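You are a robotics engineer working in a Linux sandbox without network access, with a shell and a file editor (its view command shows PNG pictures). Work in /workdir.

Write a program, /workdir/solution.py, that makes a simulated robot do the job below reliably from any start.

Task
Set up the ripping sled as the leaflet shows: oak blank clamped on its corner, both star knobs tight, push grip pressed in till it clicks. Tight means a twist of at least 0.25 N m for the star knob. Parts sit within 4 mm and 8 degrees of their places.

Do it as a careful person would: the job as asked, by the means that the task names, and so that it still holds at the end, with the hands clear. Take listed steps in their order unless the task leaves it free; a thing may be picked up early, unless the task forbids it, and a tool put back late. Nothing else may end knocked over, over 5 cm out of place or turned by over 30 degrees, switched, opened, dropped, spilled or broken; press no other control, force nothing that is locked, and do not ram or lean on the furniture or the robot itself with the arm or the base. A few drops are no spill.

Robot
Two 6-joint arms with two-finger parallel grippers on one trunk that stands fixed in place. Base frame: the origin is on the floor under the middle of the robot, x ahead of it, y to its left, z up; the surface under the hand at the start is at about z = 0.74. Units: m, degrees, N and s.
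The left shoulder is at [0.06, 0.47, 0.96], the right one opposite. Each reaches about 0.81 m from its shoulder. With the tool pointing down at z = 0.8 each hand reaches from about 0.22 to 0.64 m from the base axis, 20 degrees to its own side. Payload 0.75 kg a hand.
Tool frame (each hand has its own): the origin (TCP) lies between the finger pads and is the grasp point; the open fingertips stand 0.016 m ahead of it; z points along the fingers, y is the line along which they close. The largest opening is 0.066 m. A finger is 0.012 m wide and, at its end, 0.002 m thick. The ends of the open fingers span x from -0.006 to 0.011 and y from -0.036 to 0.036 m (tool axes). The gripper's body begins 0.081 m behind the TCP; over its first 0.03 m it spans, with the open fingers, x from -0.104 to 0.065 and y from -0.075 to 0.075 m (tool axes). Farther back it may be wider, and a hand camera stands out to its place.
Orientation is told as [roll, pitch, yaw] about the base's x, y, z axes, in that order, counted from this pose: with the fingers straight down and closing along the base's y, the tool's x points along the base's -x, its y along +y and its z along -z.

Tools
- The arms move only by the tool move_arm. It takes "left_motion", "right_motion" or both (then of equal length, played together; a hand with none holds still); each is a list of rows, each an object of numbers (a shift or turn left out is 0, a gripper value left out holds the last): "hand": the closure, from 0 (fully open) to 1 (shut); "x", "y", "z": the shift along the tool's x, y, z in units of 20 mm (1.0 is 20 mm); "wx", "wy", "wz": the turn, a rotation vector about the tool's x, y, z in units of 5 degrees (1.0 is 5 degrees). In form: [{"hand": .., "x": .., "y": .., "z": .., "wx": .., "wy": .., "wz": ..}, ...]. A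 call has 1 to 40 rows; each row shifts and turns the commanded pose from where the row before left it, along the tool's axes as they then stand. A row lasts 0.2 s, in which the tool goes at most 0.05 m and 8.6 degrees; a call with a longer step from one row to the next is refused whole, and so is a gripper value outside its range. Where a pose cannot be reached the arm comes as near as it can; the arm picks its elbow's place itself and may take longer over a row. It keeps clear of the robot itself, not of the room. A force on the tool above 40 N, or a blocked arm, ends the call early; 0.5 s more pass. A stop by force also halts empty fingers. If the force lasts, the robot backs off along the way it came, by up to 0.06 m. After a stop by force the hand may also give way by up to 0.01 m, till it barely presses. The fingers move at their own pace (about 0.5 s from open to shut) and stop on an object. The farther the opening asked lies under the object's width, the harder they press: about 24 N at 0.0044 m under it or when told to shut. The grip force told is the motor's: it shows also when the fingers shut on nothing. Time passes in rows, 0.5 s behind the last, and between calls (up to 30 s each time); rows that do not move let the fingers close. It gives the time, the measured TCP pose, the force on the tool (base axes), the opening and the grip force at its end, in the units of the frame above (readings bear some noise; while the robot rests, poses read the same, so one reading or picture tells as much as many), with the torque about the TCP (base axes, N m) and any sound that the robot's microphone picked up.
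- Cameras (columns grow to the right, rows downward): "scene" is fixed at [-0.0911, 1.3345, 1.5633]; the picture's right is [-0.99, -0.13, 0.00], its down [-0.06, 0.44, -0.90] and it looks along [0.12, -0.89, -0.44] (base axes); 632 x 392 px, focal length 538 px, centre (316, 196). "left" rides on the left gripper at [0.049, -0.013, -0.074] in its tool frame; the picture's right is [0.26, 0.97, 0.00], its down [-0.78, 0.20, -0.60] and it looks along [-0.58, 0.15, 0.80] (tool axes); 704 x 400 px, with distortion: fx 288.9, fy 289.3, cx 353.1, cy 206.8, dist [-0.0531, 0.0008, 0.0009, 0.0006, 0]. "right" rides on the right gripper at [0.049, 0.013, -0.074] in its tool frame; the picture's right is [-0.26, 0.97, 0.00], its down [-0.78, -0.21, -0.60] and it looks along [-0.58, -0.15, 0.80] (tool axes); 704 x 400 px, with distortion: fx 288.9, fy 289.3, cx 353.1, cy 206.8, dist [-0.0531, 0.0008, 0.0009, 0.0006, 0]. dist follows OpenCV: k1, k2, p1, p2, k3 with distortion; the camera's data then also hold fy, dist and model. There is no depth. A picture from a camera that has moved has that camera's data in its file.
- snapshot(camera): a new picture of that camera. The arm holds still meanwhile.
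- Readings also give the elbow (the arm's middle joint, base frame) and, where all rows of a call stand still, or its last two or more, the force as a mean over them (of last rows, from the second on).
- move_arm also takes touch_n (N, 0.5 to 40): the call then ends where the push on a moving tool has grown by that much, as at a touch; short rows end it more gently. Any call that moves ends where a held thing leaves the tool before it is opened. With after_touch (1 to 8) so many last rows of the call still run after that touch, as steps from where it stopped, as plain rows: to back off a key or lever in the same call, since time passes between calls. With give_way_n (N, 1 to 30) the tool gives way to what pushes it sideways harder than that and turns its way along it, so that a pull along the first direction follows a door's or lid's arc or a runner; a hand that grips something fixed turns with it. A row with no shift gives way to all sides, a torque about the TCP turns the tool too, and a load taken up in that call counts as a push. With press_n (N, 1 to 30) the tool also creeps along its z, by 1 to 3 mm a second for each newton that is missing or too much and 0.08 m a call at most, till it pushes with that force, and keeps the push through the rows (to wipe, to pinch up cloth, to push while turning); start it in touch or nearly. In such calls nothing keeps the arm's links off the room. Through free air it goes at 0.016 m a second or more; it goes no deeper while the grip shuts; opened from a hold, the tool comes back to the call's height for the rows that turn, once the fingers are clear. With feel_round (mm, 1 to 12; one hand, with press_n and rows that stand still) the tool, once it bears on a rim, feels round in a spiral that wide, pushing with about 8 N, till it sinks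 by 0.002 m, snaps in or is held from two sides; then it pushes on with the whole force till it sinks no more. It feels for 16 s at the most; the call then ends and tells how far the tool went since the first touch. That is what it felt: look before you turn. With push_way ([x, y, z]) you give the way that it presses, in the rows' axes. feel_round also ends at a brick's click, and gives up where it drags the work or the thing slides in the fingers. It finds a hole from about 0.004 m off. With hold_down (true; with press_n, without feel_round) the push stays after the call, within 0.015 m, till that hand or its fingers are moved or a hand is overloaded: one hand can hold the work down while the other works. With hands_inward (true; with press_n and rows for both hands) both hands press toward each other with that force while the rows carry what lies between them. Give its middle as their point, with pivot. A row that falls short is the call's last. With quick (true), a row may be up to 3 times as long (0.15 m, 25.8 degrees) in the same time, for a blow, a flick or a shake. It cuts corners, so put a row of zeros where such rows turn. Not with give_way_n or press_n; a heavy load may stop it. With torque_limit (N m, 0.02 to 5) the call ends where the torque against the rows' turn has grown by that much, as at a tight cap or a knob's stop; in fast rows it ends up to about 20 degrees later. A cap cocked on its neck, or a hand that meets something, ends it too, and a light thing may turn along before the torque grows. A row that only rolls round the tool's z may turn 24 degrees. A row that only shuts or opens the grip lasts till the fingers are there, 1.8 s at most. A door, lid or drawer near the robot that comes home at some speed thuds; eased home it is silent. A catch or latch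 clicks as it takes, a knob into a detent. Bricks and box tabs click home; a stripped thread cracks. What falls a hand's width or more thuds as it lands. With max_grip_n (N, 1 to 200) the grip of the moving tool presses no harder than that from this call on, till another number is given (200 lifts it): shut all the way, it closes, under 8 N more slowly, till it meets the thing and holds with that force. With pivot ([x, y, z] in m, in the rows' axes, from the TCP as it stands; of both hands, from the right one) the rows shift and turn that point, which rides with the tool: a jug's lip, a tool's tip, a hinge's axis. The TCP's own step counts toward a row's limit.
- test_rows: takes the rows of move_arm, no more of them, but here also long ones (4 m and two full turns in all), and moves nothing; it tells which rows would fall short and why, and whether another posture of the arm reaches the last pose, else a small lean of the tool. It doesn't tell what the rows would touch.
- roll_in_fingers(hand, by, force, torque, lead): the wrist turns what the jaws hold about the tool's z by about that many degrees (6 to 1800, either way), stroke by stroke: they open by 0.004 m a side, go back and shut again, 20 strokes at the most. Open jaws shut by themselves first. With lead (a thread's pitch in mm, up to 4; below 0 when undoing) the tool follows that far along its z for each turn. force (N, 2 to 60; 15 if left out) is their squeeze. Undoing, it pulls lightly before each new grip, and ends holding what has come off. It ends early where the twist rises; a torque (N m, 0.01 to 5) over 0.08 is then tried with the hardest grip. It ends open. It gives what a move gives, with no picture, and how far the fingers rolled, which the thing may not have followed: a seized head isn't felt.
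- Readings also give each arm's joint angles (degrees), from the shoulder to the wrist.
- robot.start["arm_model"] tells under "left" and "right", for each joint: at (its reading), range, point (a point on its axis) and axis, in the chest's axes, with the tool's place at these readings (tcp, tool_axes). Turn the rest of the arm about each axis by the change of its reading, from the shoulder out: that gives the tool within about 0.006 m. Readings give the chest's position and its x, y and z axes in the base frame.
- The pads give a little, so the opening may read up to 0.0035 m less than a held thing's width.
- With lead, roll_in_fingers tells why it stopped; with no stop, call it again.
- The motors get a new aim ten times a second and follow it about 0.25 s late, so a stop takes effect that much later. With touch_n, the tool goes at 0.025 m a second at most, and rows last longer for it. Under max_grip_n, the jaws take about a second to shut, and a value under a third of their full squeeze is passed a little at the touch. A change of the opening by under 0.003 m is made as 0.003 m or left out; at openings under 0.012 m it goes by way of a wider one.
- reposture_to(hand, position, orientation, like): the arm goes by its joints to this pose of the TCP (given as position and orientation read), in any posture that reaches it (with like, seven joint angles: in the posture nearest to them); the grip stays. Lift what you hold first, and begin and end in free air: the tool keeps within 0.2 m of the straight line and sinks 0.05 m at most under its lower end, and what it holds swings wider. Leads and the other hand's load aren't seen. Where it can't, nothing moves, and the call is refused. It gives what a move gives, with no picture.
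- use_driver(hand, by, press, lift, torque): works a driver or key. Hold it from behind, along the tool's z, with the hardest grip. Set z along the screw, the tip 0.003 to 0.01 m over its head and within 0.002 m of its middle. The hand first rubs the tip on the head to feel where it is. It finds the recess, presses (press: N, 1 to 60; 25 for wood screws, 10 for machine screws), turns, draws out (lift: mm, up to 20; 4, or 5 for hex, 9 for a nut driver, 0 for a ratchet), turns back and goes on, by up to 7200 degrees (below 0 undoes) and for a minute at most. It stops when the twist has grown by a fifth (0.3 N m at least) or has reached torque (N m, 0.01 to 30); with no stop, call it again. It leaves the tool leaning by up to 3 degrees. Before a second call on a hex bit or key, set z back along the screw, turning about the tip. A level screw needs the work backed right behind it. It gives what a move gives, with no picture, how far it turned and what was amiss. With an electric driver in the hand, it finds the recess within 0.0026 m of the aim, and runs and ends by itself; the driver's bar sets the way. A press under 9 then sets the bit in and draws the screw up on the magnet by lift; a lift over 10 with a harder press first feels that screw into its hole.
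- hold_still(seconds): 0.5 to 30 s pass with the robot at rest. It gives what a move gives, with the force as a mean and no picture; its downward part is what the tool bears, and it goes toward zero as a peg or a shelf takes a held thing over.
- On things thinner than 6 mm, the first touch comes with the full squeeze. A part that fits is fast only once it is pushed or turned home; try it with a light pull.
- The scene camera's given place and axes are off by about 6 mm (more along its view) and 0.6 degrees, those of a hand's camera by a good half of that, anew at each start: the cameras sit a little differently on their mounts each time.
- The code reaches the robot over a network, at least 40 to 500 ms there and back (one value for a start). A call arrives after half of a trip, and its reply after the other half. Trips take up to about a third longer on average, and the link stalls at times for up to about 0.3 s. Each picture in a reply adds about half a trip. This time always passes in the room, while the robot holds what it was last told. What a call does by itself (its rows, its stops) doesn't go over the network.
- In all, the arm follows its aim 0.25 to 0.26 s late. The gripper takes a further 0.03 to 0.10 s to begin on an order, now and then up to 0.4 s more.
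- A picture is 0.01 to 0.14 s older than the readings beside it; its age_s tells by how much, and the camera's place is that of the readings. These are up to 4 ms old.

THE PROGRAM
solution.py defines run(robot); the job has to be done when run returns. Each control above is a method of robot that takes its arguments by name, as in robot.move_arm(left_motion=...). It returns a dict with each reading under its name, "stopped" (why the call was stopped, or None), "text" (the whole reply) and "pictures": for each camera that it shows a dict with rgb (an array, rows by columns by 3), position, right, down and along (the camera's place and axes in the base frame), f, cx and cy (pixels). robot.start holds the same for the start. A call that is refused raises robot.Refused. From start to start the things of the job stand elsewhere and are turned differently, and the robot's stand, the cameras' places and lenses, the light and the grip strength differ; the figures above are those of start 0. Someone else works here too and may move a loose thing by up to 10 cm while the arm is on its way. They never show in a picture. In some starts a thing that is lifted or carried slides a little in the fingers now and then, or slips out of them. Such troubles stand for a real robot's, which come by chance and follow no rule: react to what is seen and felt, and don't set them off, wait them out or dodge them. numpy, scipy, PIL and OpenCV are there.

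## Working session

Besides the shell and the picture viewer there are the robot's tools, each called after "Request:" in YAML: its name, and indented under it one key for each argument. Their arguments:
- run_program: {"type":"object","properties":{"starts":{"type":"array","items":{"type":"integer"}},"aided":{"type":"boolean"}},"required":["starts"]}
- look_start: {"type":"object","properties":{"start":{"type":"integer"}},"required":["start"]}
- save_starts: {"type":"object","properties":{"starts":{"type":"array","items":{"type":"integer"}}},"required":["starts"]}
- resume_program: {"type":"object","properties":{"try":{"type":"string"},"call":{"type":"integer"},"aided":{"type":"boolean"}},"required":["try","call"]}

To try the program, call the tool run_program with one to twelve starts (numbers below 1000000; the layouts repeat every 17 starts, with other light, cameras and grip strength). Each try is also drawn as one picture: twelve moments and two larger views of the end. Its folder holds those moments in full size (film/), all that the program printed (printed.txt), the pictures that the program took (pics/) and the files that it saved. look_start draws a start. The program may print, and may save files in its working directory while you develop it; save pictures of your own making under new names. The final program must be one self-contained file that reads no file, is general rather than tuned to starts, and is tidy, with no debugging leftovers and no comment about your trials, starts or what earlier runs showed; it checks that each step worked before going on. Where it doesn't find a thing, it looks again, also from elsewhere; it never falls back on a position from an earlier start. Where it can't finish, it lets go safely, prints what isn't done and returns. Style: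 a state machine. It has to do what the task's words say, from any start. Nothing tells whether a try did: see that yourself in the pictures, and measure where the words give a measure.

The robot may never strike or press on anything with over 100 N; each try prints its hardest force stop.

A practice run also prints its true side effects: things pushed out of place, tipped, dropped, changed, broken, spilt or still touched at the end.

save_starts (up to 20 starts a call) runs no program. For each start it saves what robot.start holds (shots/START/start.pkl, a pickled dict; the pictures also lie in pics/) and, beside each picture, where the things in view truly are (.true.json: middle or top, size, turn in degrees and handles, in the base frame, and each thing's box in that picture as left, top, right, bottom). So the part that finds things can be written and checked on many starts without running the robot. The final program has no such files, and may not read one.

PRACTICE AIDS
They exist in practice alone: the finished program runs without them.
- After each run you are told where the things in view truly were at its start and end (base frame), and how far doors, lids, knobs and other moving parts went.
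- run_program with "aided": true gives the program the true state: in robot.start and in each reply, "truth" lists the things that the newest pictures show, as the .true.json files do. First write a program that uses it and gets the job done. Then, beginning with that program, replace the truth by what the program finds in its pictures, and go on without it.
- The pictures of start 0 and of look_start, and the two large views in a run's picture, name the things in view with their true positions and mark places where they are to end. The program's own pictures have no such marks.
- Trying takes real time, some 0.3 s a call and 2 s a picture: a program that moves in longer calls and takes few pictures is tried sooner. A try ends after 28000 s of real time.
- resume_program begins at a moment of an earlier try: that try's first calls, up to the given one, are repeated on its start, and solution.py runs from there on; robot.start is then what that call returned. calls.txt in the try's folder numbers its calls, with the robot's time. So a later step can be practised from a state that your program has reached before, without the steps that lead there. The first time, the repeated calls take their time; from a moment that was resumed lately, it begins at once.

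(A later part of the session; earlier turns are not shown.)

```bash
cd /workdir; cat src/h_find.py; cat t13.py
```

```text
from g_space import *


# ---------------------------------------------------------------- finding things

NO_MATCH = Match(np.eye(4), np.zeros((6, 6)), 0.0, 0)


def best(matches):
    return max(matches, key=lambda match: match.merit, default=NO_MATCH)


class Thing:
    """A thing on the table, in a hand, or in its seat on the sled."""

    def __init__(self, kind, pose, carrier=None):
        self.kind = kind
        self.place(pose, carrier)

    def place(self, pose, carrier=None, snug=False):
        """It is at this pose, and from now on rides with the carrier, if any; a snug one can't move on it."""
        self.carrier, self.local, self.snug = carrier, inv(carrier.pose()) @ pose if carrier else pose, snug

    @property
    def pose(self):
        return self.carrier.pose() @ self.local if self.carrier else self.local

    @property
    def middle(self):
        return apply(self.pose, self.kind.middle)


def bodies(things, but=None):
    return [(thing.kind.shape, thing.pose) for thing in things if thing is not but]


def likeness(view, tint):
    """How much each pixel has this tint; no tint at all stands for black."""
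    colour = view.colour()
    off = np.linalg.norm(colour[..., :2] - np.float32(tint), axis=2) / (0.045 + 0.14 * norm(tint))
    return np.exp(-0.5 * off ** 2) * (1 if any(tint) else np.clip(-colour[..., 2] / 0.25 - 0.4, 0, 1))


def from_above(sight, image, height):
    """The image laid on a level plane, cell by cell; zero where it doesn't reach."""
    x, y = Space.X[::4, ::4], Space.Y[::4, ::4]
    seen = apply(inv(sight.camera), np.stack([x, y, np.full(x.shape, height)], -1))
    covered = (seen[..., 2] > 0.55 * np.hypot(seen[..., 0], seen[..., 1])) & (np.linalg.norm(seen, axis=2) < 0.62)
    at = np.dstack([sight.view.pixels(seen), covered]).astype(np.float32)
    at = cv2.warpAffine(at, np.array([[4.0, 0, 0], [0, 4, 0]]), Space.X.shape[::-1])
    return cv2.remap(image, np.where(at[..., 2:] > 0.999, at[..., :2], np.float32(-9)), None, cv2.INTER_NEAREST)


def colour_seeds(kind, way, sights, floor, taken, count):
    """The places on the table where the pictures show the most of this kind's colour within its footprint."""
    middle, level = apply(way, kind.middle), floor + np.median(apply(way, kind.cloud)[:, 2])
    total = sum(from_above(sight, np.float32(np.dstack([likeness(sight.view, kind.tint) * sight.view.free,
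                                                        sight.view.free])), level) for sight in sights)
    plan = total[..., 0] / (total[..., 1] + 0.4 + len(sights) / 12) * ~taken
    footprint = (apply(way, kind.cloud) - middle)[:, :2]
    half = int(kind.radius / Space.CELL) + 6
    yaws, responses = np.arange(0, 180, 6 if kind.radius > 0.045 else 30) * DEG, []
    for yaw in yaws:
        inside = np.zeros((2 * half + 1,) * 2, np.float32)
        corners = np.rint((footprint @ rot_z(yaw)[:2, :2].T)[:, ::-1] / Space.CELL + half).astype(np.int32)
        cv2.fillConvexPoly(inside, cv2.convexHull(corners), 1)
        around = cv2.dilate(inside, np.ones((9, 9))) - inside
        responses.append(cv2.filter2D(plan, -1, inside / inside.sum() - 0.7 * around / around.sum()))
    best, seeds = np.max(responses, 0), []
    while len(seeds) < count and best.max() > 0.12:
        cell = np.unravel_index(best.argmax(), best.shape)
        spot = (Space.X[cell], Space.Y[cell], floor)
        seeds.append(frame(rot_z(yaws[np.argmax([response[cell] for response in responses])]), spot))
        best[np.hypot(Space.X - spot[0], Space.Y - spot[1]) < max(0.025, kind.radius / 2)] = 0
    return seeds


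def nearest(sights, kind, spot, count):
    """The sights that show the most of a thing at this spot from nearest by."""
    ring = spot + np.c_[polygon(0.7 * kind.radius), np.full(12, 0.01)]
    worth = []
    for sight in sights:
        seen = apply(inv(sight.camera), ring)
        worth.append((sight.view.shows(sight.view.pixels(seen)) & (seen[:, 2] > 0.03)).mean() / norm(seen.mean(0)))
    return [sights[k] for k in np.argsort(worth)[::-1][:count] if worth[k] > 1.1]


def resting(kind, pose, across, turn, rise, lean):
    """How far a resting thing may be from a pose, in its own axes; millimetres and degrees."""
    change = adjoint(inv(pose) @ shift(*apply(pose, kind.middle)))
    return change @ spread(across, across, rise, lean, lean, turn) @ change.T


def squared(kind, pose, table):
    """The nearest pose in which a thing rests squarely on the table, the rail or the sled; None if it is far from any."""
    way = kind.rests[kind.lying(pose)]
    ups = (way @ kind.alike)[:, 2, :3] @ pose[:3, :3].T
    up, middle = ups[ups[:, 2].argmax()], apply(pose, kind.middle)
    heights = table + apply(way, kind.middle)[2] + mm(0, 12, 21)
    height = heights[np.abs(heights - middle[2]).argmin()]
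    if up[2] < math.cos(9 * DEG) or abs(height - middle[2]) > 4.5 * MM:
        return None
    return frame(rot(np.cross(up, UP)) @ pose[:3, :3], [*middle[:2], height]) @ shift(*-kind.middle)


def lay_over(kind, pose, cov, sights, others, widths=(4, 2.5, 1.5, 1, 0.8)):
    return fit([(sight.view, sight.camera, others) for sight in sights], kind.shape, pose, cov, widths)


def search(kind, way, seed, reach, sights, others, keep=2):
    """Looks for a thing that lies this way within reach of the seed, and gives its best matches."""
    sights = nearest(sights, kind, seed[:3, 3], 6)
    if not sights:
        return []
    if kind.radius > 0.045:
        yaws = [a + half for a in range(-8, 9, 4) for half in (0, 180)[:3 - kind.turns]]
    else:
        upright = abs(way[2, 2]) > 0.99
        yaws = [0] if upright and kind.round else np.arange(0, 360 / (kind.turns if upright else 1), 12)
    steps = np.arange(-reach, reach + MM, 3 * MM)
    shifts = np.array([shift(x, y) for x in steps for y in steps])
    poses, scores = [], []
    for yaw in yaws:
        pose = seed @ frame(rot_z(yaw * DEG)) @ shift(*-apply(way, kind.middle)[:2]) @ way
        poses.append(shifts @ pose)
        scores.append(sum(scan(sight.view, kind.shape, inv(sight.camera) @ pose, inv(pose) @ poses[-1],
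                               5 if norm(sight.camera[:3, 3] - seed[:3, 3]) > 0.22 else 9, 80) for sight in sights[:3]))
    return [lay_over(kind, pose, resting(kind, pose, 4, 6, *((3, 7) if kind.leans else (1, 0.3))), sights, others)
            for pose in peaks(np.concatenate(scores), np.concatenate(poses), keep, 9 * MM)]


def roam(sight, shape, pose, cov, others, reach=42):
    """Looks for the sled within so many millimetres, and some degrees, of a pose."""
    steps, heights = np.linspace(-reach, reach, 15), (-20, 0, 20) if cov[2, 2] > (3 * MM) ** 2 else (0,)
    motions = np.array([frame(rot_z(a * DEG), mm(x, y, z))
                        for a in range(-12, 13, 3) for x in steps for y in steps for z in heights])
    scores = scan(sight.view, shape, inv(sight.camera) @ pose, motions, 13)
    return best(fit([(sight.view, sight.camera, others)], shape, pose, cov, (8, 5, 3, 2, 1.2, 0.8, 0.8), pose @ motion)
                for motion in peaks(scores, motions, 4, reach / 5 * MM))


def find_sled(sight, shape, table, cov):
    """The best match for the sled anywhere in a picture."""
    seeds = colour_seeds(SLED, SLED.rests[0], [sight], table, np.zeros(Space.X.shape, bool), 2)
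    return best(roam(sight, shape, seed @ frame(rot_z(turn)) @ SLED.rests[0], cov, []) for seed in seeds for turn in circle(2))


def tinted(kind, pose, sights):
    """How much of this kind's colour the pictures show at a pose."""
    inner = apply(pose, 0.6 * kind.cloud[::5] + 0.4 * kind.middle)
    values = []
    for sight in nearest(sights, kind, apply(pose, kind.middle), 4):
        row, col, shown = sight.view.cell(sight.view.pixels(apply(inv(sight.camera), inner)))
        values += list(likeness(sight.view, kind.tint)[row[shown], col[shown]])
    return np.mean(values) if values else 0.0


def footprints(things, table, margin=0.0):
    heights = np.zeros(Space.X.shape, np.float32)
    for shape, pose in bodies(things):
        Space.stamp(heights, shape, shift(z=-table) @ pose)
    return cv2.distanceTransform(np.uint8(heights < MM), cv2.DIST_L2, 3) * Space.CELL <= margin


def apart(kind, pose, thing):
    """Whether a thing of this kind at this pose is clear of another one's inside."""
    inner = apply(inv(thing.pose) @ pose, 0.5 * (kind.cloud[::4] + kind.middle))
    within = np.any([(inner @ planes[:, :3].T < planes[:, 3]).all(1) for planes, _ in thing.kind.shape.solids], 0)
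    return within.mean() < 0.15 and (thing.kind is not kind or norm(apply(pose, kind.middle) - thing.middle) > 0.014)


def seeds_for(kind, ways, sights, table, known, count):
    """Where to look for things of a kind that lie in one of these ways: each a way, a spot and the reach round it."""
    if kind.tint is None:
        return [(way, thing.pose @ shift(x, 0, 12 * MM - 1.4 * way[2, 3]), 24 * MM)
                for way in ways for thing in known if thing.kind is RAIL for x in mm(-24, 24)]
    taken = footprints(known, table)
    return [(way, seed, 12 * MM) for way in ways
            for seed in colour_seeds(kind, way, sights, table, taken, count + (3 if kind.radius > 0.045 else 11))]


def find(kind, seeds, sights, known, count, least=0.46):
    """Up to so many things of this kind near the seeds that are not among the known ones."""
    others, found = bodies(known), []
    matches = [match for way, seed, reach in seeds for match in search(kind, way, seed, reach, sights, others)]
    for match in sorted(matches, key=lambda match: -match.merit):
        if (len(found) < count and match.merit > least and all(apart(kind, match.pose, thing) for thing in known + found)
                and (kind.tint is None or tinted(kind, match.pose, sights) > (0.4 if any(kind.tint) else 0.15))):
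            found.append(Thing(kind, match.pose))
            say("found", kind.name, match.merit, found[-1].middle / MM, "lying", kind.lying(match.pose))  #dev
    return found


def silhouettes(sight, things):
    """The pixels that these things cover, with a margin."""
    covered = np.zeros(sight.view.free.shape, np.uint8)
    for thing in things:
        seen = apply(inv(sight.camera) @ thing.pose, thing.kind.cloud[::3])
        seen = seen[seen[:, 2] > 0.5 * np.hypot(seen[:, 0], seen[:, 1])]
        if len(seen):
            cv2.fillConvexPoly(covered, cv2.convexHull(np.rint(sight.view.pixels(seen)).astype(np.int32)), 1)
    return cv2.dilate(covered, np.ones((11, 11))) > 0


def carve(sights, table, things):
    """How high things that aren't known reach over each cell, and which cells were seen to be bare table."""
    votes = []
    for sight in sights:
        view = sight.view
        edged = cv2.GaussianBlur(cv2.dilate(view.edges()[0], cv2.getStructuringElement(cv2.MORPH_CROSS, (3, 3))), (0, 0), 1)
        marked = (np.linalg.norm(view.colour()[..., :2], axis=2) > 0.1) | (edged > 0.63)
        telling = (cv2.erode(view.free, np.ones((5, 5))) > 0) & ~silhouettes(sight, things)
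        votes.append(np.uint8(np.dstack([marked & telling, ~marked & telling])))
    heights, standing, bare = np.zeros(Space.X.shape, np.float32), True, None
    for height in np.r_[2:40:6, 40:260:15] * MM:
        marks, clears = np.moveaxis(sum(from_above(sight, vote, table + height) for sight, vote in zip(sights, votes)), 2, 0)
        standing = standing & (marks >= 2) & (marks >= 3.0 * clears)
        heights[standing] = height * 1.25 + MM
        bare = (clears >= 2) & (clears >= 3.0 * marks) if bare is None else bare
    return cv2.dilate(cv2.erode(heights, np.ones((2, 2))), np.ones((3, 3))), bare
"""survey offline: t13.py RUN -> memory, found things"""
from t11 import *
import resource
rss=lambda:resource.getrusage(resource.RUSAGE_SELF).ru_maxrss//1024
log=pickle.load(open('runs/'+sys.argv[1]+'/log.pkl','rb')); pics=[d for d in log['pics'] if d['n']<=60]; P=[d for d in log['pics'] if d['n']>60][0]['things'][0][1]; del log
print(rss()); t0=time.process_time()
sights=[sight_of(d) for d in pics]; known=[Thing(SLED,P)]; table=P[2,3]-.021
for kind in KINDS:
    for ways in (kind.rests[:2 if kind is WASHER else 1], kind.rests[1:]):
        n=kind.count-sum(t.kind is kind for t in known)
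        if n: known+=find(kind,seeds_for(kind,ways,sights,table,known,n),sights,known,n)
print(rss(),time.process_time()-t0,len(known)); H,b=carve(sights,table,known); print(rss(),time.process_time()-t0,(H>0).sum(),b.sum())
```

```bash
cd /workdir; cat src/i_plan.py
```

```text
from h_find import *


# ---------------------------------------------------------------- grasps and plans

SLACK = 8 * MM
GAZE = unit([-0.55, 0, 1])
CORNERS = np.vstack([skin(spans, 1000) for spans in GRIPPER_BOXES]) * MM


class Seat:
    """A part's place on the sled, the part in it, if any, and whether all is done there.

    depth: how far down the part goes into it; ease: the height at which the hand lets go; sweep: through how many
    of the part's equal turns the hand has to turn it after that.
    """

    def __init__(self, kind, x, y, z, depth, ease=2, sweep=0, roll=0):
        self.kind, self.depth, self.ease, self.sweep = kind, depth * MM, ease * MM, sweep
        self.pose = frame(rot_y(roll * DEG), mm(x, y, z))
        self.thing, self.done, self.turned, self.stroke, self.tight = None, False, 0.0, None, False


class Hold:
    """A grasp of one arm: the tool's pose in the part's frame, the part's width there, and the cost so far."""

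    def __init__(self, arm, kind, grasp, width, cost):
        self.arm, self.kind, self.grasp, self.width, self.cost = arm, kind, grasp, width, cost
        self.shut, self.least = grasp, width
        self.widest = np.abs(apply(inv(grasp), kind.cloud)[:, 1]).max() < width / 2 + 2 * MM or kind is BAR

    def way_out(self, tools):
        """The way that the open hand leaves the part: straight up where the part lets it, else along the fingers."""
        return np.where(self.widest & (np.abs(tools[..., 2:3, 1]) < 0.3), UP, -tools[..., :3, 2])


def between_fingers(points, width):
    """Whether the fingers, shut to this width, and the palm keep clear of these points in the tool's frame."""
    x, y, z = points.T / MM
    x0, x1, flare = (np.interp(-z, -FINGER_SECTIONS[:, 0], column) for column in FINGER_SECTIONS[:, 1:4].T)
    return z.min() > -60 and not ((z < 16) & (x > x0) & (x < x1) & (np.abs(y) > width / MM / 2 + flare + 0.8)).any()


@functools.lru_cache(None)
def grasps(kind):
    """The grasps all round each of the kind's pinches, with their widths and demerits."""
    found = []
    for point, axis, width, demerit in kind.pinches:
        across = {"x": rot_z(90 * DEG), "y": np.eye(3), "z": rot_x(90 * DEG)}[axis]
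        for flip, angle in itertools.product(circle(2), circle(60)):
            R = across @ rot_y(angle) @ DOWN @ rot_z(flip)
            grasp = frame(R, mm(*point) - R @ PAD)
            if (between_fingers(apply(inv(grasp), kind.cloud), width * MM)
                    and all(np.abs(kind.alike @ grasp - other).max((1, 2)).min() > 5e-4 for other, _, _ in found)):
                found.append((grasp, width * MM, demerit))
    return found


def strain(hold, space, tools, rise, rough=False):
    """How awkward it is to take up or set down a part with the tool at these poses; infinite where it won't do.

    The part goes straight up or down by rise. A rough reckoning heeds the table but not what stands on it.
    """
    flat = tools.reshape(-1, 4, 4)
    cost = np.full(len(flat), np.inf)
    at = np.flatnonzero(flat[:, 2, 2] < -0.42)
    tips = np.vstack(on_fingers(FINGER_SKIN[FINGER_SKIN[:, 2] == 16], hold.width + SLACK))
    low = np.minimum((flat[at, 2, :3] @ tips.T).min(1), (flat[at, 2, :3] @ CORNERS.T).min(1) - BODY_MARGIN)
    at = at[low + flat[at, 2, 3] > space.table + 0.8 * MM]
    if not len(at):
        return cost.reshape(tools.shape[:-2])
    ways = np.repeat(flat[at][None], 3, 0)
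    ways[1, :, :3, 3] += 0.035 * hold.way_out(flat[at])
    ways[2, :, 2, 3] += rise
    q, spare = hold.arm.joints(ways)
    spare, room = spare.min(0), hold.arm.room(q).min(0)
    ok = (spare > 5 * MM) & (room > 10 * DEG) & (np.ptp(q, axis=0).max(-1) < 1)
    at, ways = at[ok], ways[:, ok]
    cost[at] = (4 * np.maximum(1 - spare[ok] / 0.025, 0) ** 2 + 3 * np.maximum(1 - room[ok] / (28 * DEG), 0) ** 2
                + (np.arccos(-flat[at, 2, 2].clip(-1, 1)) / (32 * DEG)) ** 2 + np.maximum(0.8 + flat[at, 2, :3] @ GAZE, 0))
    if len(at) and not rough:
        steps = [ways[0] + share * (ways[k] - ways[0]) for k, share in ((0, 0), (1, 0.3), (1, 0.7), (2, 0.3), (2, 1))]
        clear = space.gripper(np.array(steps), hold.width + SLACK).min(0)
        cost[at] += np.where(clear > 0.7 * MM, 5 * np.maximum(1 - clear / (7 * MM), 0) ** 2, np.inf)
    return cost.reshape(tools.shape[:-2])


def throughout(costs, count):
    """For each entry along the last axis, the worst of it and the next so many, going round."""
    return np.max([np.roll(costs, -k, -1) for k in range(count + 1)], 0)


class Plan:
    """A part, its hold, the pose at which to let go of it, the seat there if any, and the cost of the whole way."""

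    def __init__(self, thing=None, hold=None, target=None, seat=None, cost=np.inf):
        self.thing, self.hold, self.target, self.seat, self.cost = thing, hold, target, seat, cost


def cheapest(plans):
    return min(plans, key=lambda plan: plan.cost, default=Plan())


class Planner:
    """Plans a part's way to a seat: at once if one hand can do it, else by a stop on the way."""

    LIFT = 0.045

    def __init__(self, arms, space, sled, thing):
        self.arms, self.space, self.sled, self.thing, self.kind = arms, space, sled, thing, thing.kind

    def reach(self, hold, poses, seat=None, rough=False):
        """For each pose of the part: the hold's cost with the strain there, and the best of the equal turns."""
        turns = self.kind.as_good[::-1]
        costs = strain(hold, self.space, poses[:, None] @ turns @ hold.grasp,
                       seat.depth - seat.ease + 0.02 if seat else self.LIFT, rough)
        costs = throughout(costs, seat.sweep if seat else 0)
        return hold.cost + costs.min(1), turns[costs.argmin(1)]

    def over(self, seat):
        return shift(z=seat.ease) @ self.sled @ seat.pose

    def holds(self, seat=None, shunned=()):
        """All ways to take the part where it is, or to hold it in a seat; those like one that failed cost more."""
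        pose, found = self.over(seat) if seat else self.thing.pose, []
        for arm in self.arms:
            for grasp, width, demerit in grasps(self.kind):
                (cost,), (turn,) = self.reach(Hold(arm, self.kind, grasp, width, demerit), pose[None], seat)
                if cost < np.inf:
                    found.append(Hold(arm, self.kind, turn @ grasp, width, cost))
        if not found and not seat:
            found = self.skewed()
        for hold, failed in itertools.product(found, shunned):
            hold.cost += 2.0 * (norm(gap(pose @ hold.grasp, failed) / [1, 1, 1, 30, 30, 30]) < 0.012)
        return sorted(found, key=lambda hold: hold.cost)

    def skewed(self):
        """Ways to take a part that is hard to reach with the fingers askew to its faces."""
        pose, found = self.thing.pose, []
        for grasp, width, demerit in grasps(self.kind):
            tools = pose @ self.kind.alike @ grasp
            for tool in tools[(tools[:, 2, 2] < -0.5) & (np.abs(tools[:, 2, 1]) < 0.13)]:
                pad, level = shift(*apply(tool, PAD)), unit(np.cross(tool[:3, 1], UP))
                for yaw, lean in itertools.product(np.radians([-32, -22, -11, 0, 11, 22, 32]), np.radians([-10, 0, 10])):
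                    askew = pad @ frame(rot_z(yaw) @ rot(lean * level)) @ inv(pad) @ tool
                    across = apply(inv(askew) @ pose, self.kind.cloud)
                    wide = max(2 * np.abs(across[np.abs(across[:, 0] - TIP_X) < 7 * MM, 1]).max(initial=0), width)
                    for arm in self.arms:
                        hold = Hold(arm, self.kind, inv(pose) @ askew, wide, demerit + 6 * abs(yaw) + 12 * abs(lean))
                        hold.widest, hold.shut, hold.least = True, inv(pose) @ tool, width
                        hold.cost += strain(hold, self.space, askew, self.LIFT)
                        if hold.cost < np.inf and wide < OPEN - SLACK:
                            found.append(hold)
        return found

    def direct(self, holds, seat):
        best = Plan()
        for hold in holds:
            if hold.cost < best.cost:
                (cost,), (turn,) = self.reach(hold, self.over(seat)[None], seat)
                if cost < best.cost:
                    best = Plan(self.thing, hold, self.sled @ seat.pose @ turn, seat, cost)
        return best

    def stops(self):
        """The poses in which the part could be set down on free spots of the table, and their demerits."""
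        cells = tuple(np.argwhere(self.space.open[::10, ::10] > 0.016).T * 10)
        spots = np.array([shift(x, y, self.space.table) for x, y in zip(Space.X[cells], Space.Y[cells])]).reshape(-1, 1, 4, 4)
        poses, demerits = [], []
        for number, way in enumerate(self.kind.rests[:1 if self.kind in (WASHER, KNOB) else 3]):
            upright = abs(way[2, 2]) > 0.99
            yaws = [0] if upright and len(self.kind.as_good) >= 24 else circle(24)[:24 // (self.kind.turns if upright else 1)]
            turned = np.array([frame(rot_z(yaw)) @ shift(*-apply(way, self.kind.middle)[:2]) @ way for yaw in yaws])
            placed = (spots @ turned).reshape(-1, 4, 4)
            room = self.space.room(placed, self.kind.cloud[::9])
            poses.append(placed[room > 10 * MM])
            demerits.append(3 * np.maximum(1 - room[room > 10 * MM] / 0.035, 0) + 2 * number
                            + (4 if self.kind in (POST, WASHER) else 0))
        return np.vstack(poses), np.concatenate(demerits)

    def indirect(self, holds, seat):
        """The best way by a stop on the table; failing that, a stop that eases the way."""
        ends, (poses, demerits) = self.holds(seat)[:24], self.stops()
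        if not holds or not len(poses):
            return Plan()
        detour = 25 + 8 * np.array([self.kind.lying(pose) for pose in poses]) + 40 * np.max(
            [np.linalg.norm(poses[:, :3, 3] - arm.shoulder, axis=1) for arm in self.arms], 0)

        def costs(chosen, rough):
            down = [self.reach(hold, poses[chosen], rough=rough) for hold in holds[:24]]
            onward = [self.reach(hold, poses[chosen], rough=rough)[0] for hold in ends]
            return np.array([cost for cost, _ in down]) + np.min(onward + [detour[chosen]], 0) + demerits[chosen] + 2, down

        order, best = np.argsort(costs(np.arange(len(poses)), True)[0].min(0)), Plan()
        for chosen in (order[:30], order[30:200:5], order[200:2000:50]):
            if len(chosen) and best.cost > 15:
                total, down = costs(chosen, False)
                h, k = np.unravel_index(total.argmin(), total.shape)
                best = cheapest([best, Plan(self.thing, holds[h], poses[chosen[k]] @ down[h][1][k], None, total[h, k])])
        return best

    def way(self, holds, seat):
        plan = self.direct(holds, seat)
        return plan if plan.cost < 7 else cheapest([plan, self.indirect(holds, seat)])

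    def stroke(self, seat):
        """The hold with which to start the best clockwise stroke round a knob in its seat, and the stroke's angle."""
        pose, turns = self.sled @ seat.pose, np.array([frame(rot_z(-a)) for a in circle(36)])
        strokes = []
        for arm in self.arms:
            for grasp, width, _ in grasps(self.kind):
                costs = strain(Hold(arm, self.kind, grasp, width, 0), self.space, pose @ turns @ grasp, 0.02)
                for count in (4, 6, 9, 12, 15, 18, 24):
                    worst = throughout(costs, count) + 40 / count
                    strokes.append((Hold(arm, self.kind, turns[worst.argmin()] @ grasp, width, worst.min()), count * 10 * DEG))
        return min(strokes, key=lambda stroke: stroke[0].cost)


class Foreman:
    """Settles which part is moved next, and where to."""

    def __init__(self, rig, steps):
        self.rig, self.steps = rig, steps
        self.shunned, self.prospects = [], {}

    def loose(self, kind):
        seated = [seat.thing for step in self.steps for seat in step]
        return [thing for thing in self.rig.things if thing.kind is kind and thing not in seated]

    def planner(self, thing, gone=(), ghosts=()):
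        """A planner for a thing, as if some things were gone and some seats were filled."""
        sled = self.rig.sled.pose
        space = self.rig.chart([thing, *gone], [(seat.kind.shape, sled @ seat.pose) for seat in ghosts])
        return Planner(self.rig.arms, space, sled, thing)

    def before(self, step):
        return [seat for earlier in self.steps[:self.steps.index(step)] for seat in earlier if not seat.thing]

    def rescue(self):
        """A plan to move a later part now, if the parts that come before it would put it out of reach."""
        for step in self.steps:
            ghosts = self.before(step)
            for thing in self.loose(step[0].kind) if ghosts else ():
                if thing not in self.prospects:
                    gone = [other for seat in ghosts for other in self.loose(seat.kind)]
                    holds = self.planner(thing, gone, ghosts + step[:2 * len(step) - 2]).holds()
                    self.prospects[thing] = holds[0].cost if holds else np.inf
                holds = self.planner(thing).holds(shunned=self.shunned) if self.prospects[thing] > 8 else []
                if holds and holds[0].cost < self.prospects[thing] - 3:
                    planner = self.planner(thing, ghosts=ghosts)
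                    plan = cheapest(planner.indirect(holds, seat) for seat in step)
                    if plan.cost < 20 + self.prospects[thing]:
                        say("rescue", thing.kind.name, float(self.prospects[thing]), float(holds[0].cost))  #dev
                        del self.prospects[thing]
                        return plan
        return None

    def deliver(self, seats):
        """The plan that best gets a loose part on its way to one of these seats, with an eye to its twin."""
        plans = {}
        for thing in self.loose(seats[0].kind):
            planner = self.planner(thing)
            holds = planner.holds(shunned=self.shunned)
            plans.update({(thing, seat): (planner, holds, planner.direct(holds, seat)) for seat in seats})

        def cost(pair):
            rest = sum(min(plans[other][2].cost, 12) for other in plans if not set(other) & set(pair))
            far = norm(pair[0].middle - apply(self.rig.sled.pose, pair[1].pose[:3, 3]))
            return min(plans[pair][2].cost, 12) + 0.99 * rest + 0.01 * far

        for thing, seat in sorted(plans, key=cost):
            planner, holds, _ = plans[thing, seat]
            plan = planner.way(holds, seat)
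            if plan.hold:
                return plan
        return None

    def unblock(self, kind):
        """A plan to move a later part that keeps the hands from one of this kind."""
        for thing in self.loose(kind):
            neighbours = [(other, step) for step in self.steps for other in self.loose(step[0].kind) if other is not thing]
            for other, step in sorted(neighbours, key=lambda pair: norm(pair[0].middle - thing.middle))[:5]:
                holds = self.planner(thing, [other]).holds()
                if holds:
                    hand = [(box_shape(200, 200, 3), shift(*(thing.pose @ holds[0].grasp)[:2, 3], self.rig.table))]
                    planner = Planner(self.rig.arms, self.rig.chart([other], hand), self.rig.sled.pose, other)
                    plan = planner.indirect(self.planner(other).holds(shunned=self.shunned), step[0])
                    if plan.hold:
                        return plan
        return None
```

```bash
cd /workdir; cat src/j_rig.py
```

```text
from i_plan import *


# ---------------------------------------------------------------- the robot at the table

TABLE = 0.74
LOOK = unit([0, -0.42, 1])
# Views for the left arm: the spot from a middle, the camera's distance, and the tool's swing, tilt and roll.
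SLED_VIEWS = [(0, 0, 0.3, 0, 0, 0), (0, 0, 0.24, 30, 15, -60), (0, 0, 0.24, -30, 15, 60), (0, 0, 0.22, 0, 35, 0),
              (0, 0, 0.27, 0, 10, 100)]
TABLE_VIEWS = [(-0.18, 0.04, 0.32, 0, 0, -45), (-0.22, 0.2, 0.32, 0, -20, -20), (-0.17, 0.33, 0.32, 0, -10, 10),
               (0, 0.3, 0.32, 0, 0, 60), (0.02, 0.36, 0.32, 0, 25, 0), (0.18, 0.36, 0.32, 0, 15, 0),
               (0.18, 0.2, 0.32, 30, 15, -30), (0.17, 0, 0.32, 0, 20, -30)]
CLOSE_VIEWS = [(0, 0, 0.18, 0, 15, -60), (0, 0, 0.18, 0, 15, 50)]
NEAR_VIEWS = [(0, 0, 0.3, 0, 0, -70), (0, 0, 0.27, 0, 10, 0), (0, 0, 0.3, 0, 0, 70)]


class Lost(Trouble):
    """A thing that isn't where it was thought to be."""

    def __init__(self, thing):
        super().__init__(f"the {thing.kind.name} isn't where it was")
        self.thing = thing


def upright(turn):
    """The tool's turn with its tilt taken out."""
    axis = np.cross(turn[:, 2], -UP)
    return rot(unit(axis) * math.atan2(norm(axis), -turn[2, 2])) @ turn


class Rig:
    """Both arms and what they know of the table: how they get about, and how they look at things."""

    def __init__(self, robot):
        self.link = Link(robot)
        self.arms = self.link.arms
        self.table, self.gauge, self.sled, self.things = TABLE, None, None, []
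        self.clutter = np.full(Space.X.shape, 0.18, np.float32)
        self.bare = np.zeros(Space.X.shape, bool)
        self.remap()

    # ------------------------------------------------------------ getting about

    def chart(self, but=(), extra=()):
        standing = [thing for thing in self.things if thing.carrier not in self.arms and thing not in but]
        return Space(self.table, self.clutter, self.bare, bodies(standing) + list(extra))

    def remap(self, *but):
        self.space = self.chart(but)

    def other(self, arm):
        return self.arms[1 - self.arms.index(arm)]

    def load(self, arm):
        return next((thing for thing in self.things if thing.carrier is arm), None)

    def hull(self, arm):
        """Points all over the gripper and what it holds."""
        load = self.load(arm)
        return np.vstack([BODY_SKIN, *on_fingers(FINGER_SKIN, arm.width if load else OPEN)]
                         + ([apply(load.local, load.kind.cloud[::5])] if load else []))

    def travel(self, arm, goal, width=None):
        """Goes to these joint readings, over all that stands in the way."""
        points, ways = self.hull(arm), []
        if width is not None:
            arm.hand = 1 - width / OPEN
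        for lifts in sorted(itertools.product((0, 4, 8, 14, 22), repeat=2), key=sum):
            corners = [arm.q] + [q - [0, lift * DEG, 0, 0, 0, 0] for q, lift in zip((arm.q, goal), lifts) if lift] + [goal]
            poses = arm.pose(np.vstack([np.linspace(a, b, 3 + int(np.abs(a - b).max() / 0.04))
                                        for a, b in zip(corners, corners[1:])]))
            height = (poses[:, 2, :3] @ points.T).min(1) + poses[:, 2, 3] - self.table
            clear = np.minimum(self.space.clear(poses, points), height - 0.06)
            along = np.r_[0, np.cumsum(np.linalg.norm(np.diff(poses[:, :3] @ [0.08, 0, 0, 1], axis=0), axis=1))]
            need = np.minimum(np.minimum(clear[0] + 0.3 * along, clear[-1] + 0.3 * (along[-1] - along)), 0.03)
            ways.append(((clear - need).min() - sum(lifts) * 0.05 * MM, corners))
            if (clear - need).min() > -3 * MM:
                break
        if max(way[0] for way in ways) < -6 * MM: say("   tight travel", max(way[0] for way in ways) / MM)  #dev
        arm.move(*max(ways, key=lambda way: way[0])[1][1:])

    def park(self, arm):
        goal = arm.joints(frame(rot_z(-0.3 * arm.sign) @ DOWN, arm.shoulder + [0.27, 0.02 * arm.sign, 0.09]))[0]
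        if np.abs(goal - arm.q).max() > 0.12:
            self.travel(arm, goal)

    def use(self, arm):
        """Readies one arm for work, and gets the other out of its way."""
        self.remap()
        self.park(self.other(arm))
        arm.sync()

    def vantage(self, arm, point, distance, turn):
        """Joint readings at which the camera looks at a point from about so far, the tool turned about like this."""
        options = np.array(list(itertools.product(range(-40, 41, 10), range(-30, 51, 10), (1, 1.2, 1.45, 1.75))))
        outward = rot_z(heading(point - arm.shoulder))
        poses = np.tile(np.eye(4), (len(options), 1, 1))
        poses[:, :3, :3] = outward @ spin(1, -options[:, 1] * DEG) @ outward.T @ spin(2, options[:, 0] * DEG) @ turn
        ahead = arm.seat[:3, 3] + distance * options[:, 2:] * (arm.seat[:3, :3] @ LOOK)
        poses[:, :3, 3] = point - (poses[:, :3, :3] @ ahead[..., None])[..., 0]
        q, spare = arm.joints(poses)
        fine = (spare > 0.01) & (arm.room(q) > 8 * DEG) & (self.space.clear(poses, self.hull(arm)) > 0.018)
        cost = (((options - [0, 0, 1]) / [20, 10, 0.12]) ** 2).sum(1)
        return q[fine][cost[fine].argmin()] if fine.any() else None

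    # ------------------------------------------------------------ looking

    def look(self, arm):
        picture = self.link.call("snapshot", camera=arm.side)["pictures"][arm.side]
        LOG["pics"].append(dict(n=LOG["count"], side=arm.side, q=arm.q, w=arm.width, cam=arm.camera(), seat=arm.seat, tool=arm.pose(), truth=self.link.reply.get("truth"), tag="", items=[], things=[(t.kind.name, t.pose) for t in self.things], jpg=cv2.imencode(".jpg", np.asarray(picture["rgb"])[..., ::-1], [cv2.IMWRITE_JPEG_QUALITY, 96, cv2.IMWRITE_JPEG_SAMPLING_FACTOR, cv2.IMWRITE_JPEG_SAMPLING_FACTOR_444])[1], meta={k: v for k, v in picture.items() if k != "rgb"}))  #dev
        return Sight(arm, picture).mask()

    def tour(self, arm, middle, views, spin_by=0):
        """Takes these views round a point, as far as the arm can."""
        sights, side = [], -arm.sign
        for x, y, distance, swing, tilt, roll in views:
            point = middle + [x, side * y, 0]
            turn = rot_z(heading(point - arm.shoulder) + side * swing * DEG) @ rot_y(-tilt * DEG) @ DOWN
            q = self.vantage(arm, point, distance, turn @ rot_z(side * (roll + spin_by) * DEG))
            if q is not None:
                self.travel(arm, q, None if self.load(arm) else OPEN)
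                sights.append(self.look(arm))
        return sights

    def view(self, arm, thing, turn):
        """Pictures of a resting thing from close by: of its middle, or of both ends of a long one."""
        sights, half = [], thing.kind.cloud[:, 1].max() * thing.pose[:3, 1] * 0.8
        for point in [thing.middle + half, thing.middle - half] if thing.kind is BLANK else [thing.middle]:
            q = self.vantage(arm, point, 0.165, upright(turn))
            if q is not None:
                self.travel(arm, q, OPEN)
                sights.insert(0, self.look(arm))
        sights = sights or self.tour(arm, thing.middle, NEAR_VIEWS[1:2])
        if not sights:
            raise Trouble(f"there is no way to look at the {thing.kind.name}")
        return sights

    def assembly(self):
        """The sled and the parts that sit snugly in it, as one shape."""
        shape = Shape()
        shape.join(SLED.shape, np.eye(4), 1)
        for thing in self.things:
            if thing.snug:
                shape.join(thing.kind.shape, thing.local, 3)
        return shape

    def lock(self, sight, reach):
        """The sled's match in a picture, within so many millimetres of its place; None if it isn't plain to see."""
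        cov, shape, pose = 4 * self.gauge.doubt(sight), self.assembly(), self.sled.pose
        others = bodies([thing for thing in self.things if not thing.snug], self.sled)
        others.append((GRIPPER, self.other(sight.arm).pose()))
        match = fit([(sight.view, sight.camera, others)], shape, pose, cov, (5, 3, 2, 1.2, 0.8, 0.8))
        if reach and match.count > 20 and (match.score < 0.64 or cov[3, 3] > DEG ** 2):
            wide = roam(sight, shape, pose, cov + spread(5, 5, 0, 0, 0, 3), others, reach)
            say("   roamed", match.score, "->", wide.score, wide.count, gap(pose, wide.pose) / U6)  #dev
            match = wide if wide.merit > max(match.merit + 0.04, 0.56) and wide.count > 80 else match
        say("   sled", match.score, match.count, gap(pose, match.pose) / U6)  #dev
        return match if match.merit > 0.54 else None

    def fix(self, sight, reach=0):
        """Corrects the sled's place and the arm's errors by a picture; gives the sled's pose as that one shows it."""
        self.gauge.loosen(0.5 * MM, 0.2 * DEG)
        match = self.lock(sight, reach)
        if match is None:
            return None
        shown("fix", (SLED, match.pose))  #dev
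        moved = gap(self.sled.pose, match.pose)
        if norm(moved[:2]) > 3 * MM or abs(moved[5]) > DEG:
            self.gauge.loosen(norm(moved[:2]), abs(moved[5]))
        seen = inv(sight.camera) @ match.pose
        self.gauge.learn([(sight.arm, sight.q, seen, match.info)])
        return sight.camera @ seen

    def regain(self, arm):
        """Finds the sled again from farther off."""
        for view in NEAR_VIEWS:
            for sight in self.tour(arm, self.sled.pose[:3, 3], [view]):
                if self.fix(sight, 42) is not None:
                    return self.remap()
                match = find_sled(sight, self.assembly(), self.table, spread(20, 20, 1, 0.3, 0.3, 8))
                if match.score > 0.58 and match.count > 150:
                    self.gauge.move(match.pose)
                    self.fix(sight)
                    return self.remap()
        raise Trouble("the sled isn't to be seen")

    def locate(self, thing, sights):
        """Sets a resting thing's pose by pictures from close by, the newest first."""
        kind, others, widths = thing.kind, bodies(self.things, thing), (6, 4, 2, 1.2, 0.8)
        square = squared(kind, thing.pose, self.table)
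        prior = thing.pose if square is None else square
        shifts = np.array([shift(x, y) for x in np.arange(-9, 10, 3) * MM for y in np.arange(-9, 10, 3) * MM])
        scores = scan(sights[0].view, kind.shape, inv(sights[0].camera) @ prior, inv(prior) @ shifts @ prior, 9)
        starts, match = [prior] + peaks(scores, shifts @ prior, 2, 4 * MM), NO_MATCH
        if square is not None:
            match = best(lay_over(kind, start, resting(kind, start, 3, 4, 0.5, 0.2), sights, others, widths) for start in starts)
        if kind.leans or match.score < 0.66:
            askew = best(lay_over(kind, start, resting(kind, start, 3, 4, 3, 6), sights, others, widths)
                         for start in starts + [thing.pose])
            say("   askew", match.score, askew.score, gap(prior, askew.pose) / U6)  #dev
            match = askew if askew.merit > match.merit + 0.04 else match
        say("   locate", kind.name, match.score, match.count, gap(prior, match.pose) / U6)  #dev
        shown("locate", (kind, match.pose))  #dev
        if match.merit < 0.45:
            raise Lost(thing)
        thing.place(match.pose, thing.carrier)

    def behold(self, thing, sight):
        """Sets a held thing's pose in the fingers by a picture."""
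        kind, others, prior = thing.kind, bodies(self.things, thing), thing.pose
        pad = inv(thing.local) @ shift(*PAD)
        cov = adjoint(pad) @ spread(1.2, 0.6, 1.2, 2, 5, 2) @ adjoint(pad).T
        slides = np.array([pad @ frame(rot_y(a * DEG), mm(x, 0, z)) @ inv(pad)
                           for a in range(-36, 37, 6) for x in range(-12, 13, 3) for z in range(-9, 13, 3)])
        scores = scan(sight.view, kind.shape, inv(sight.camera) @ prior, slides, 11, 100)
        stayed, *slid = [lay_over(kind, prior @ slide, cov, [sight], others, (6, 4, 2, 1.2, 0.8, 0.8))
                         for slide in [np.eye(4)] + peaks(scores, slides, 3, 4 * MM)]
        match = best([stayed] + [match for match in slid if match.score > max(stayed.score + 0.1, 0.58)
                                 and match.evidence > stayed.evidence + 10])
        say("   behold" if match is stayed else "   SLID", kind.name, match.score, match.count, gap(prior @ pad, match.pose @ pad) / U6, [round(m.score, 2) for m in [stayed] + slid])  #dev
        shown("behold", (kind, match.pose))  #dev
        if match.merit > 0.42:
            thing.place(match.pose, thing.carrier)

    def witness(self, thing, goal):
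        """Sets a long held thing's pose by the other hand's picture of its end and the sled, which it hides from its own."""
        holder, arm, reach = thing.carrier, self.other(thing.carrier), thing.kind.cloud[:, 1].max()
        end = min(apply(goal, [(0, reach, 0), (0, -reach, 0)]), key=lambda point: norm(point - arm.shoulder))
        hand = [(GRIPPER, holder.pose())]
        self.space = self.chart(extra=hand + [(thing.kind.shape, thing.pose)])
        arm.sync()
        for sight in self.tour(arm, end, [(0, 0, 0.18, 0, 0, -45)]):
            sled = self.fix(sight, 21)
            if sled is None:
                self.regain(arm)
                break
            match = best(lay_over(thing.kind, thing.pose @ shift(y=y), spread(2, 3, 2, 1.5, 2, 1.5), [sight],
                                  bodies(self.things, thing) + hand, (6, 4, 2, 1.2, 0.8, 0.8)) for y in mm(0, -5, 5, -10, 10))
            say("   witness", match.score, match.count, gap(thing.pose, match.pose) / U6, "z", (match.pose - thing.pose)[:3, 3] / MM)  #dev
            shown("witness", (thing.kind, match.pose))  #dev
            if match.merit > 0.5:
                thing.place(self.sled.pose @ inv(sled) @ match.pose, holder)
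        self.remap()

    def observe(self, thing, seated):
        """Looks at a held part and its seat, which is given in the sled's frame; gives the seat as the hand will find it."""
        sight, sled = self.look(thing.carrier), None
        self.behold(thing, sight)
        if thing.kind is BLANK:
            self.witness(thing, self.sled.pose @ seated)
        else:
            sled = self.fix(sight, 9)
        return (self.sled.pose if sled is None else sled) @ seated

    def is_seated(self, arm, thing, seated):
        """Looks at a part that was let go in its seat, which is given in the sled's frame, and notes where it truly is."""
        self.use(arm)
        kind, sights = thing.kind, self.view(arm, thing, arm.pose()[:3, :3])
        if self.fix(sights[0], 21) is None:
            self.regain(arm)
        for again in (False, True):
            sights = self.tour(arm, thing.middle, CLOSE_VIEWS) if again else sights
            goal, others = self.sled.pose @ seated, bodies(self.things, thing)
            snug = lay_over(kind, goal, resting(kind, goal, 0.7, 2, 0.3, 0.5), sights, others, (3, 2, 1.2, 0.8))
            free = best(lay_over(kind, start, spread(2, 2, 2, 4, 4, 4), sights, others, (6, 4, 2, 1.2, 0.8))
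                        for start in (goal, thing.pose, shift(z=8 * MM) @ goal))
            say("   SEATED?", kind.name, snug.score, snug.count, gap(goal, snug.pose) / U6, "free", free.score, gap(goal, free.pose) / U6)  #dev
            shown("seated", (kind, (snug if snug.merit > free.merit - 0.1 else free).pose))  #dev
            for match in (snug, free):
                off = gap(goal, match.pose)
                if match.merit > max(0.42, free.merit - 0.1) and norm(off[:3]) < 3.2 * MM and norm(off[3:]) < 7 * DEG:
                    thing.place(match.pose, self.gauge, kind in (VEE, STOP, GRIP, POST, BLANK))
                    return True
            if free.merit > (0.45 if again else 0.58):
                thing.place(free.pose)
                return False
        raise Lost(thing)

    # ------------------------------------------------------------ looking round

    def overview(self, arm):
        """A picture that shows the sled, and the sled's pose in it."""
        for x, y in ((0.48, 0), (0.45, 0.15), (0.45, -0.15), (0.6, 0), (0.35, 0)):
            for sight in self.tour(arm, np.array([x, y, self.table]), [(0, 0, 0.39, 0, 0, -45)]):
                match = find_sled(sight, SLED.shape, self.table, spread(20, 20, 15, 4, 4, 8))
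                if match.score > 0.66 and match.count > 250:
                    return sight, match.pose
        raise Trouble("the sled isn't to be seen")

    def calibrate(self):
        """Finds the sled, and from views of it, how far the arms and their cameras are from their readings."""
        sightings, taken = [], []
        for arm in self.arms:
            self.use(arm)
            first, pose = self.overview(arm)
            if arm is self.arms[0]:
                level = frame(rot_z(heading(pose[:3, 0])), [*pose[:2, 3], self.table]) @ SLED.rests[0]
                self.gauge = Gauge(self.arms, level)
                self.sled = Thing(SLED, level, self.gauge)
                self.things = [self.sled]
                self.clutter[np.hypot(Space.X - level[0, 3], Space.Y - level[1, 3]) < 0.33] = 0.1
                self.remap()
            sights = [first] + self.tour(arm, self.sled.pose[:3, 3], SLED_VIEWS)
            arm.seat, score = find_mount([sight.unmask().view for sight in sights[:3]], arm.width, arm.seat)
            say("mount", arm.side, score)  #dev
            count = 0
            for sight in sights:
                match = self.lock(sight.mask(), 42)
                if match and match.score > 0.68 and match.count > 60:
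                    sightings.append((arm, sight.q, inv(sight.camera) @ match.pose, match.info))
                    self.gauge.learn(sightings, afresh=True)
                    count += 1
            if count < 3 or score < 0.55:
                raise Trouble(f"the {arm.side} camera couldn't be set by the sled")
            taken += sights + self.tour(arm, self.sled.pose[:3, 3], TABLE_VIEWS)
        for sight in taken:
            match = self.lock(sight, 0) if all(sight.q is not q for _, q, _, _ in sightings) else None
            if match and match.score > 0.72 and match.count > 150:
                sightings.append((sight.arm, sight.q, inv(sight.camera) @ match.pose, match.info))
        self.gauge.learn(sightings, afresh=True)
        self.gauge.anchor()
        self.table = (self.sled.pose @ inv(SLED.rests[0]))[2, 3]
        say("errors", [arm.errors[5:11] / DEG for arm in self.arms], "sled", self.sled.pose[:3, 3] / MM)  #dev
        return taken

    def lacking(self, kind):
        return kind.count - sum(thing.kind is kind for thing in self.things)

    def take_stock(self, sights):
        """Adds the things that these pictures show on the table and that aren't known yet."""
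        for kind in KINDS:
            for ways in (kind.rests[:2 if kind is WASHER else 1], kind.rests[1:]):
                if self.lacking(kind):
                    seeds = seeds_for(kind, ways, sights, self.table, self.things, self.lacking(kind))
                    self.add(find(kind, seeds, sights, self.things, self.lacking(kind)))

    def add(self, found):
        self.things += found
        self.clutter[footprints(found, self.table, 0.015)] = 0

    def map_table(self, sights):
        """Notes what else stands on the table, and the bare table among the kit."""
        heights, bare = carve(sights, self.table, self.things)
        self.clutter = heights * ~(footprints(self.things, self.table, 0.012) & (heights < 0.03))
        among = np.zeros(heights.shape, np.uint8)
        corners = np.argwhere(footprints(self.things, self.table, 0.008))[:, ::-1].astype(np.int32)
        cv2.fillConvexPoly(among, cv2.convexHull(corners), 1)
        self.bare = (bare | footprints(self.things[1:], self.table, 0.012)) & (cv2.dilate(among, np.ones((13, 13))) > 0)
        self.remap()

    def comb(self, kind, spot, sights):
        """Looks by its outline alone for a thing of this kind round a spot, on the table and on the sled."""
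        seeds = []
        for x, y in itertools.product(np.arange(-1, 2) if kind is not WASHER else np.arange(-2, 3), repeat=2):
            at = np.r_[spot[:2] + 0.05 * np.array([x, y]), self.table]
            inside = (np.abs(apply(inv(self.sled.pose), at)[:2]) - mm(65, 150)).max()
            seeds += [(way, shift(*at[:2], self.table + floor), 24 * MM) for way in kind.rests[:1 if kind is WASHER else 4]
                      for floor in [0] * int(inside > -0.025) + [21 * MM] * int(inside < 0.025)]
        self.add(find(kind, seeds, sights, self.things, 1, 0.54))

    def seek(self, kind, spot, rounds):
        """Looks for a missing thing round the spot where it was last, and then all over the table."""
        sights, middle = [], self.sled.pose[:3, 3] if spot is None else np.r_[spot[:2], self.table]
        near, far = sorted(self.arms, key=lambda arm: norm(arm.shoulder - middle))
        for arm, point, views in ((near, middle, NEAR_VIEWS), (far, middle, NEAR_VIEWS[1:2]),
                                  (near, self.sled.pose[:3, 3], TABLE_VIEWS), (far, self.sled.pose[:3, 3], TABLE_VIEWS)):
            self.use(arm)
            sights += self.tour(arm, point, views, (0, 35, -35)[rounds % 3])
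            count = self.lacking(kind)
            self.take_stock(sights)
            if self.lacking(kind) == count and point is middle:
                self.comb(kind, middle, sights)
            if self.lacking(kind) < count:
                return True
        return False
```

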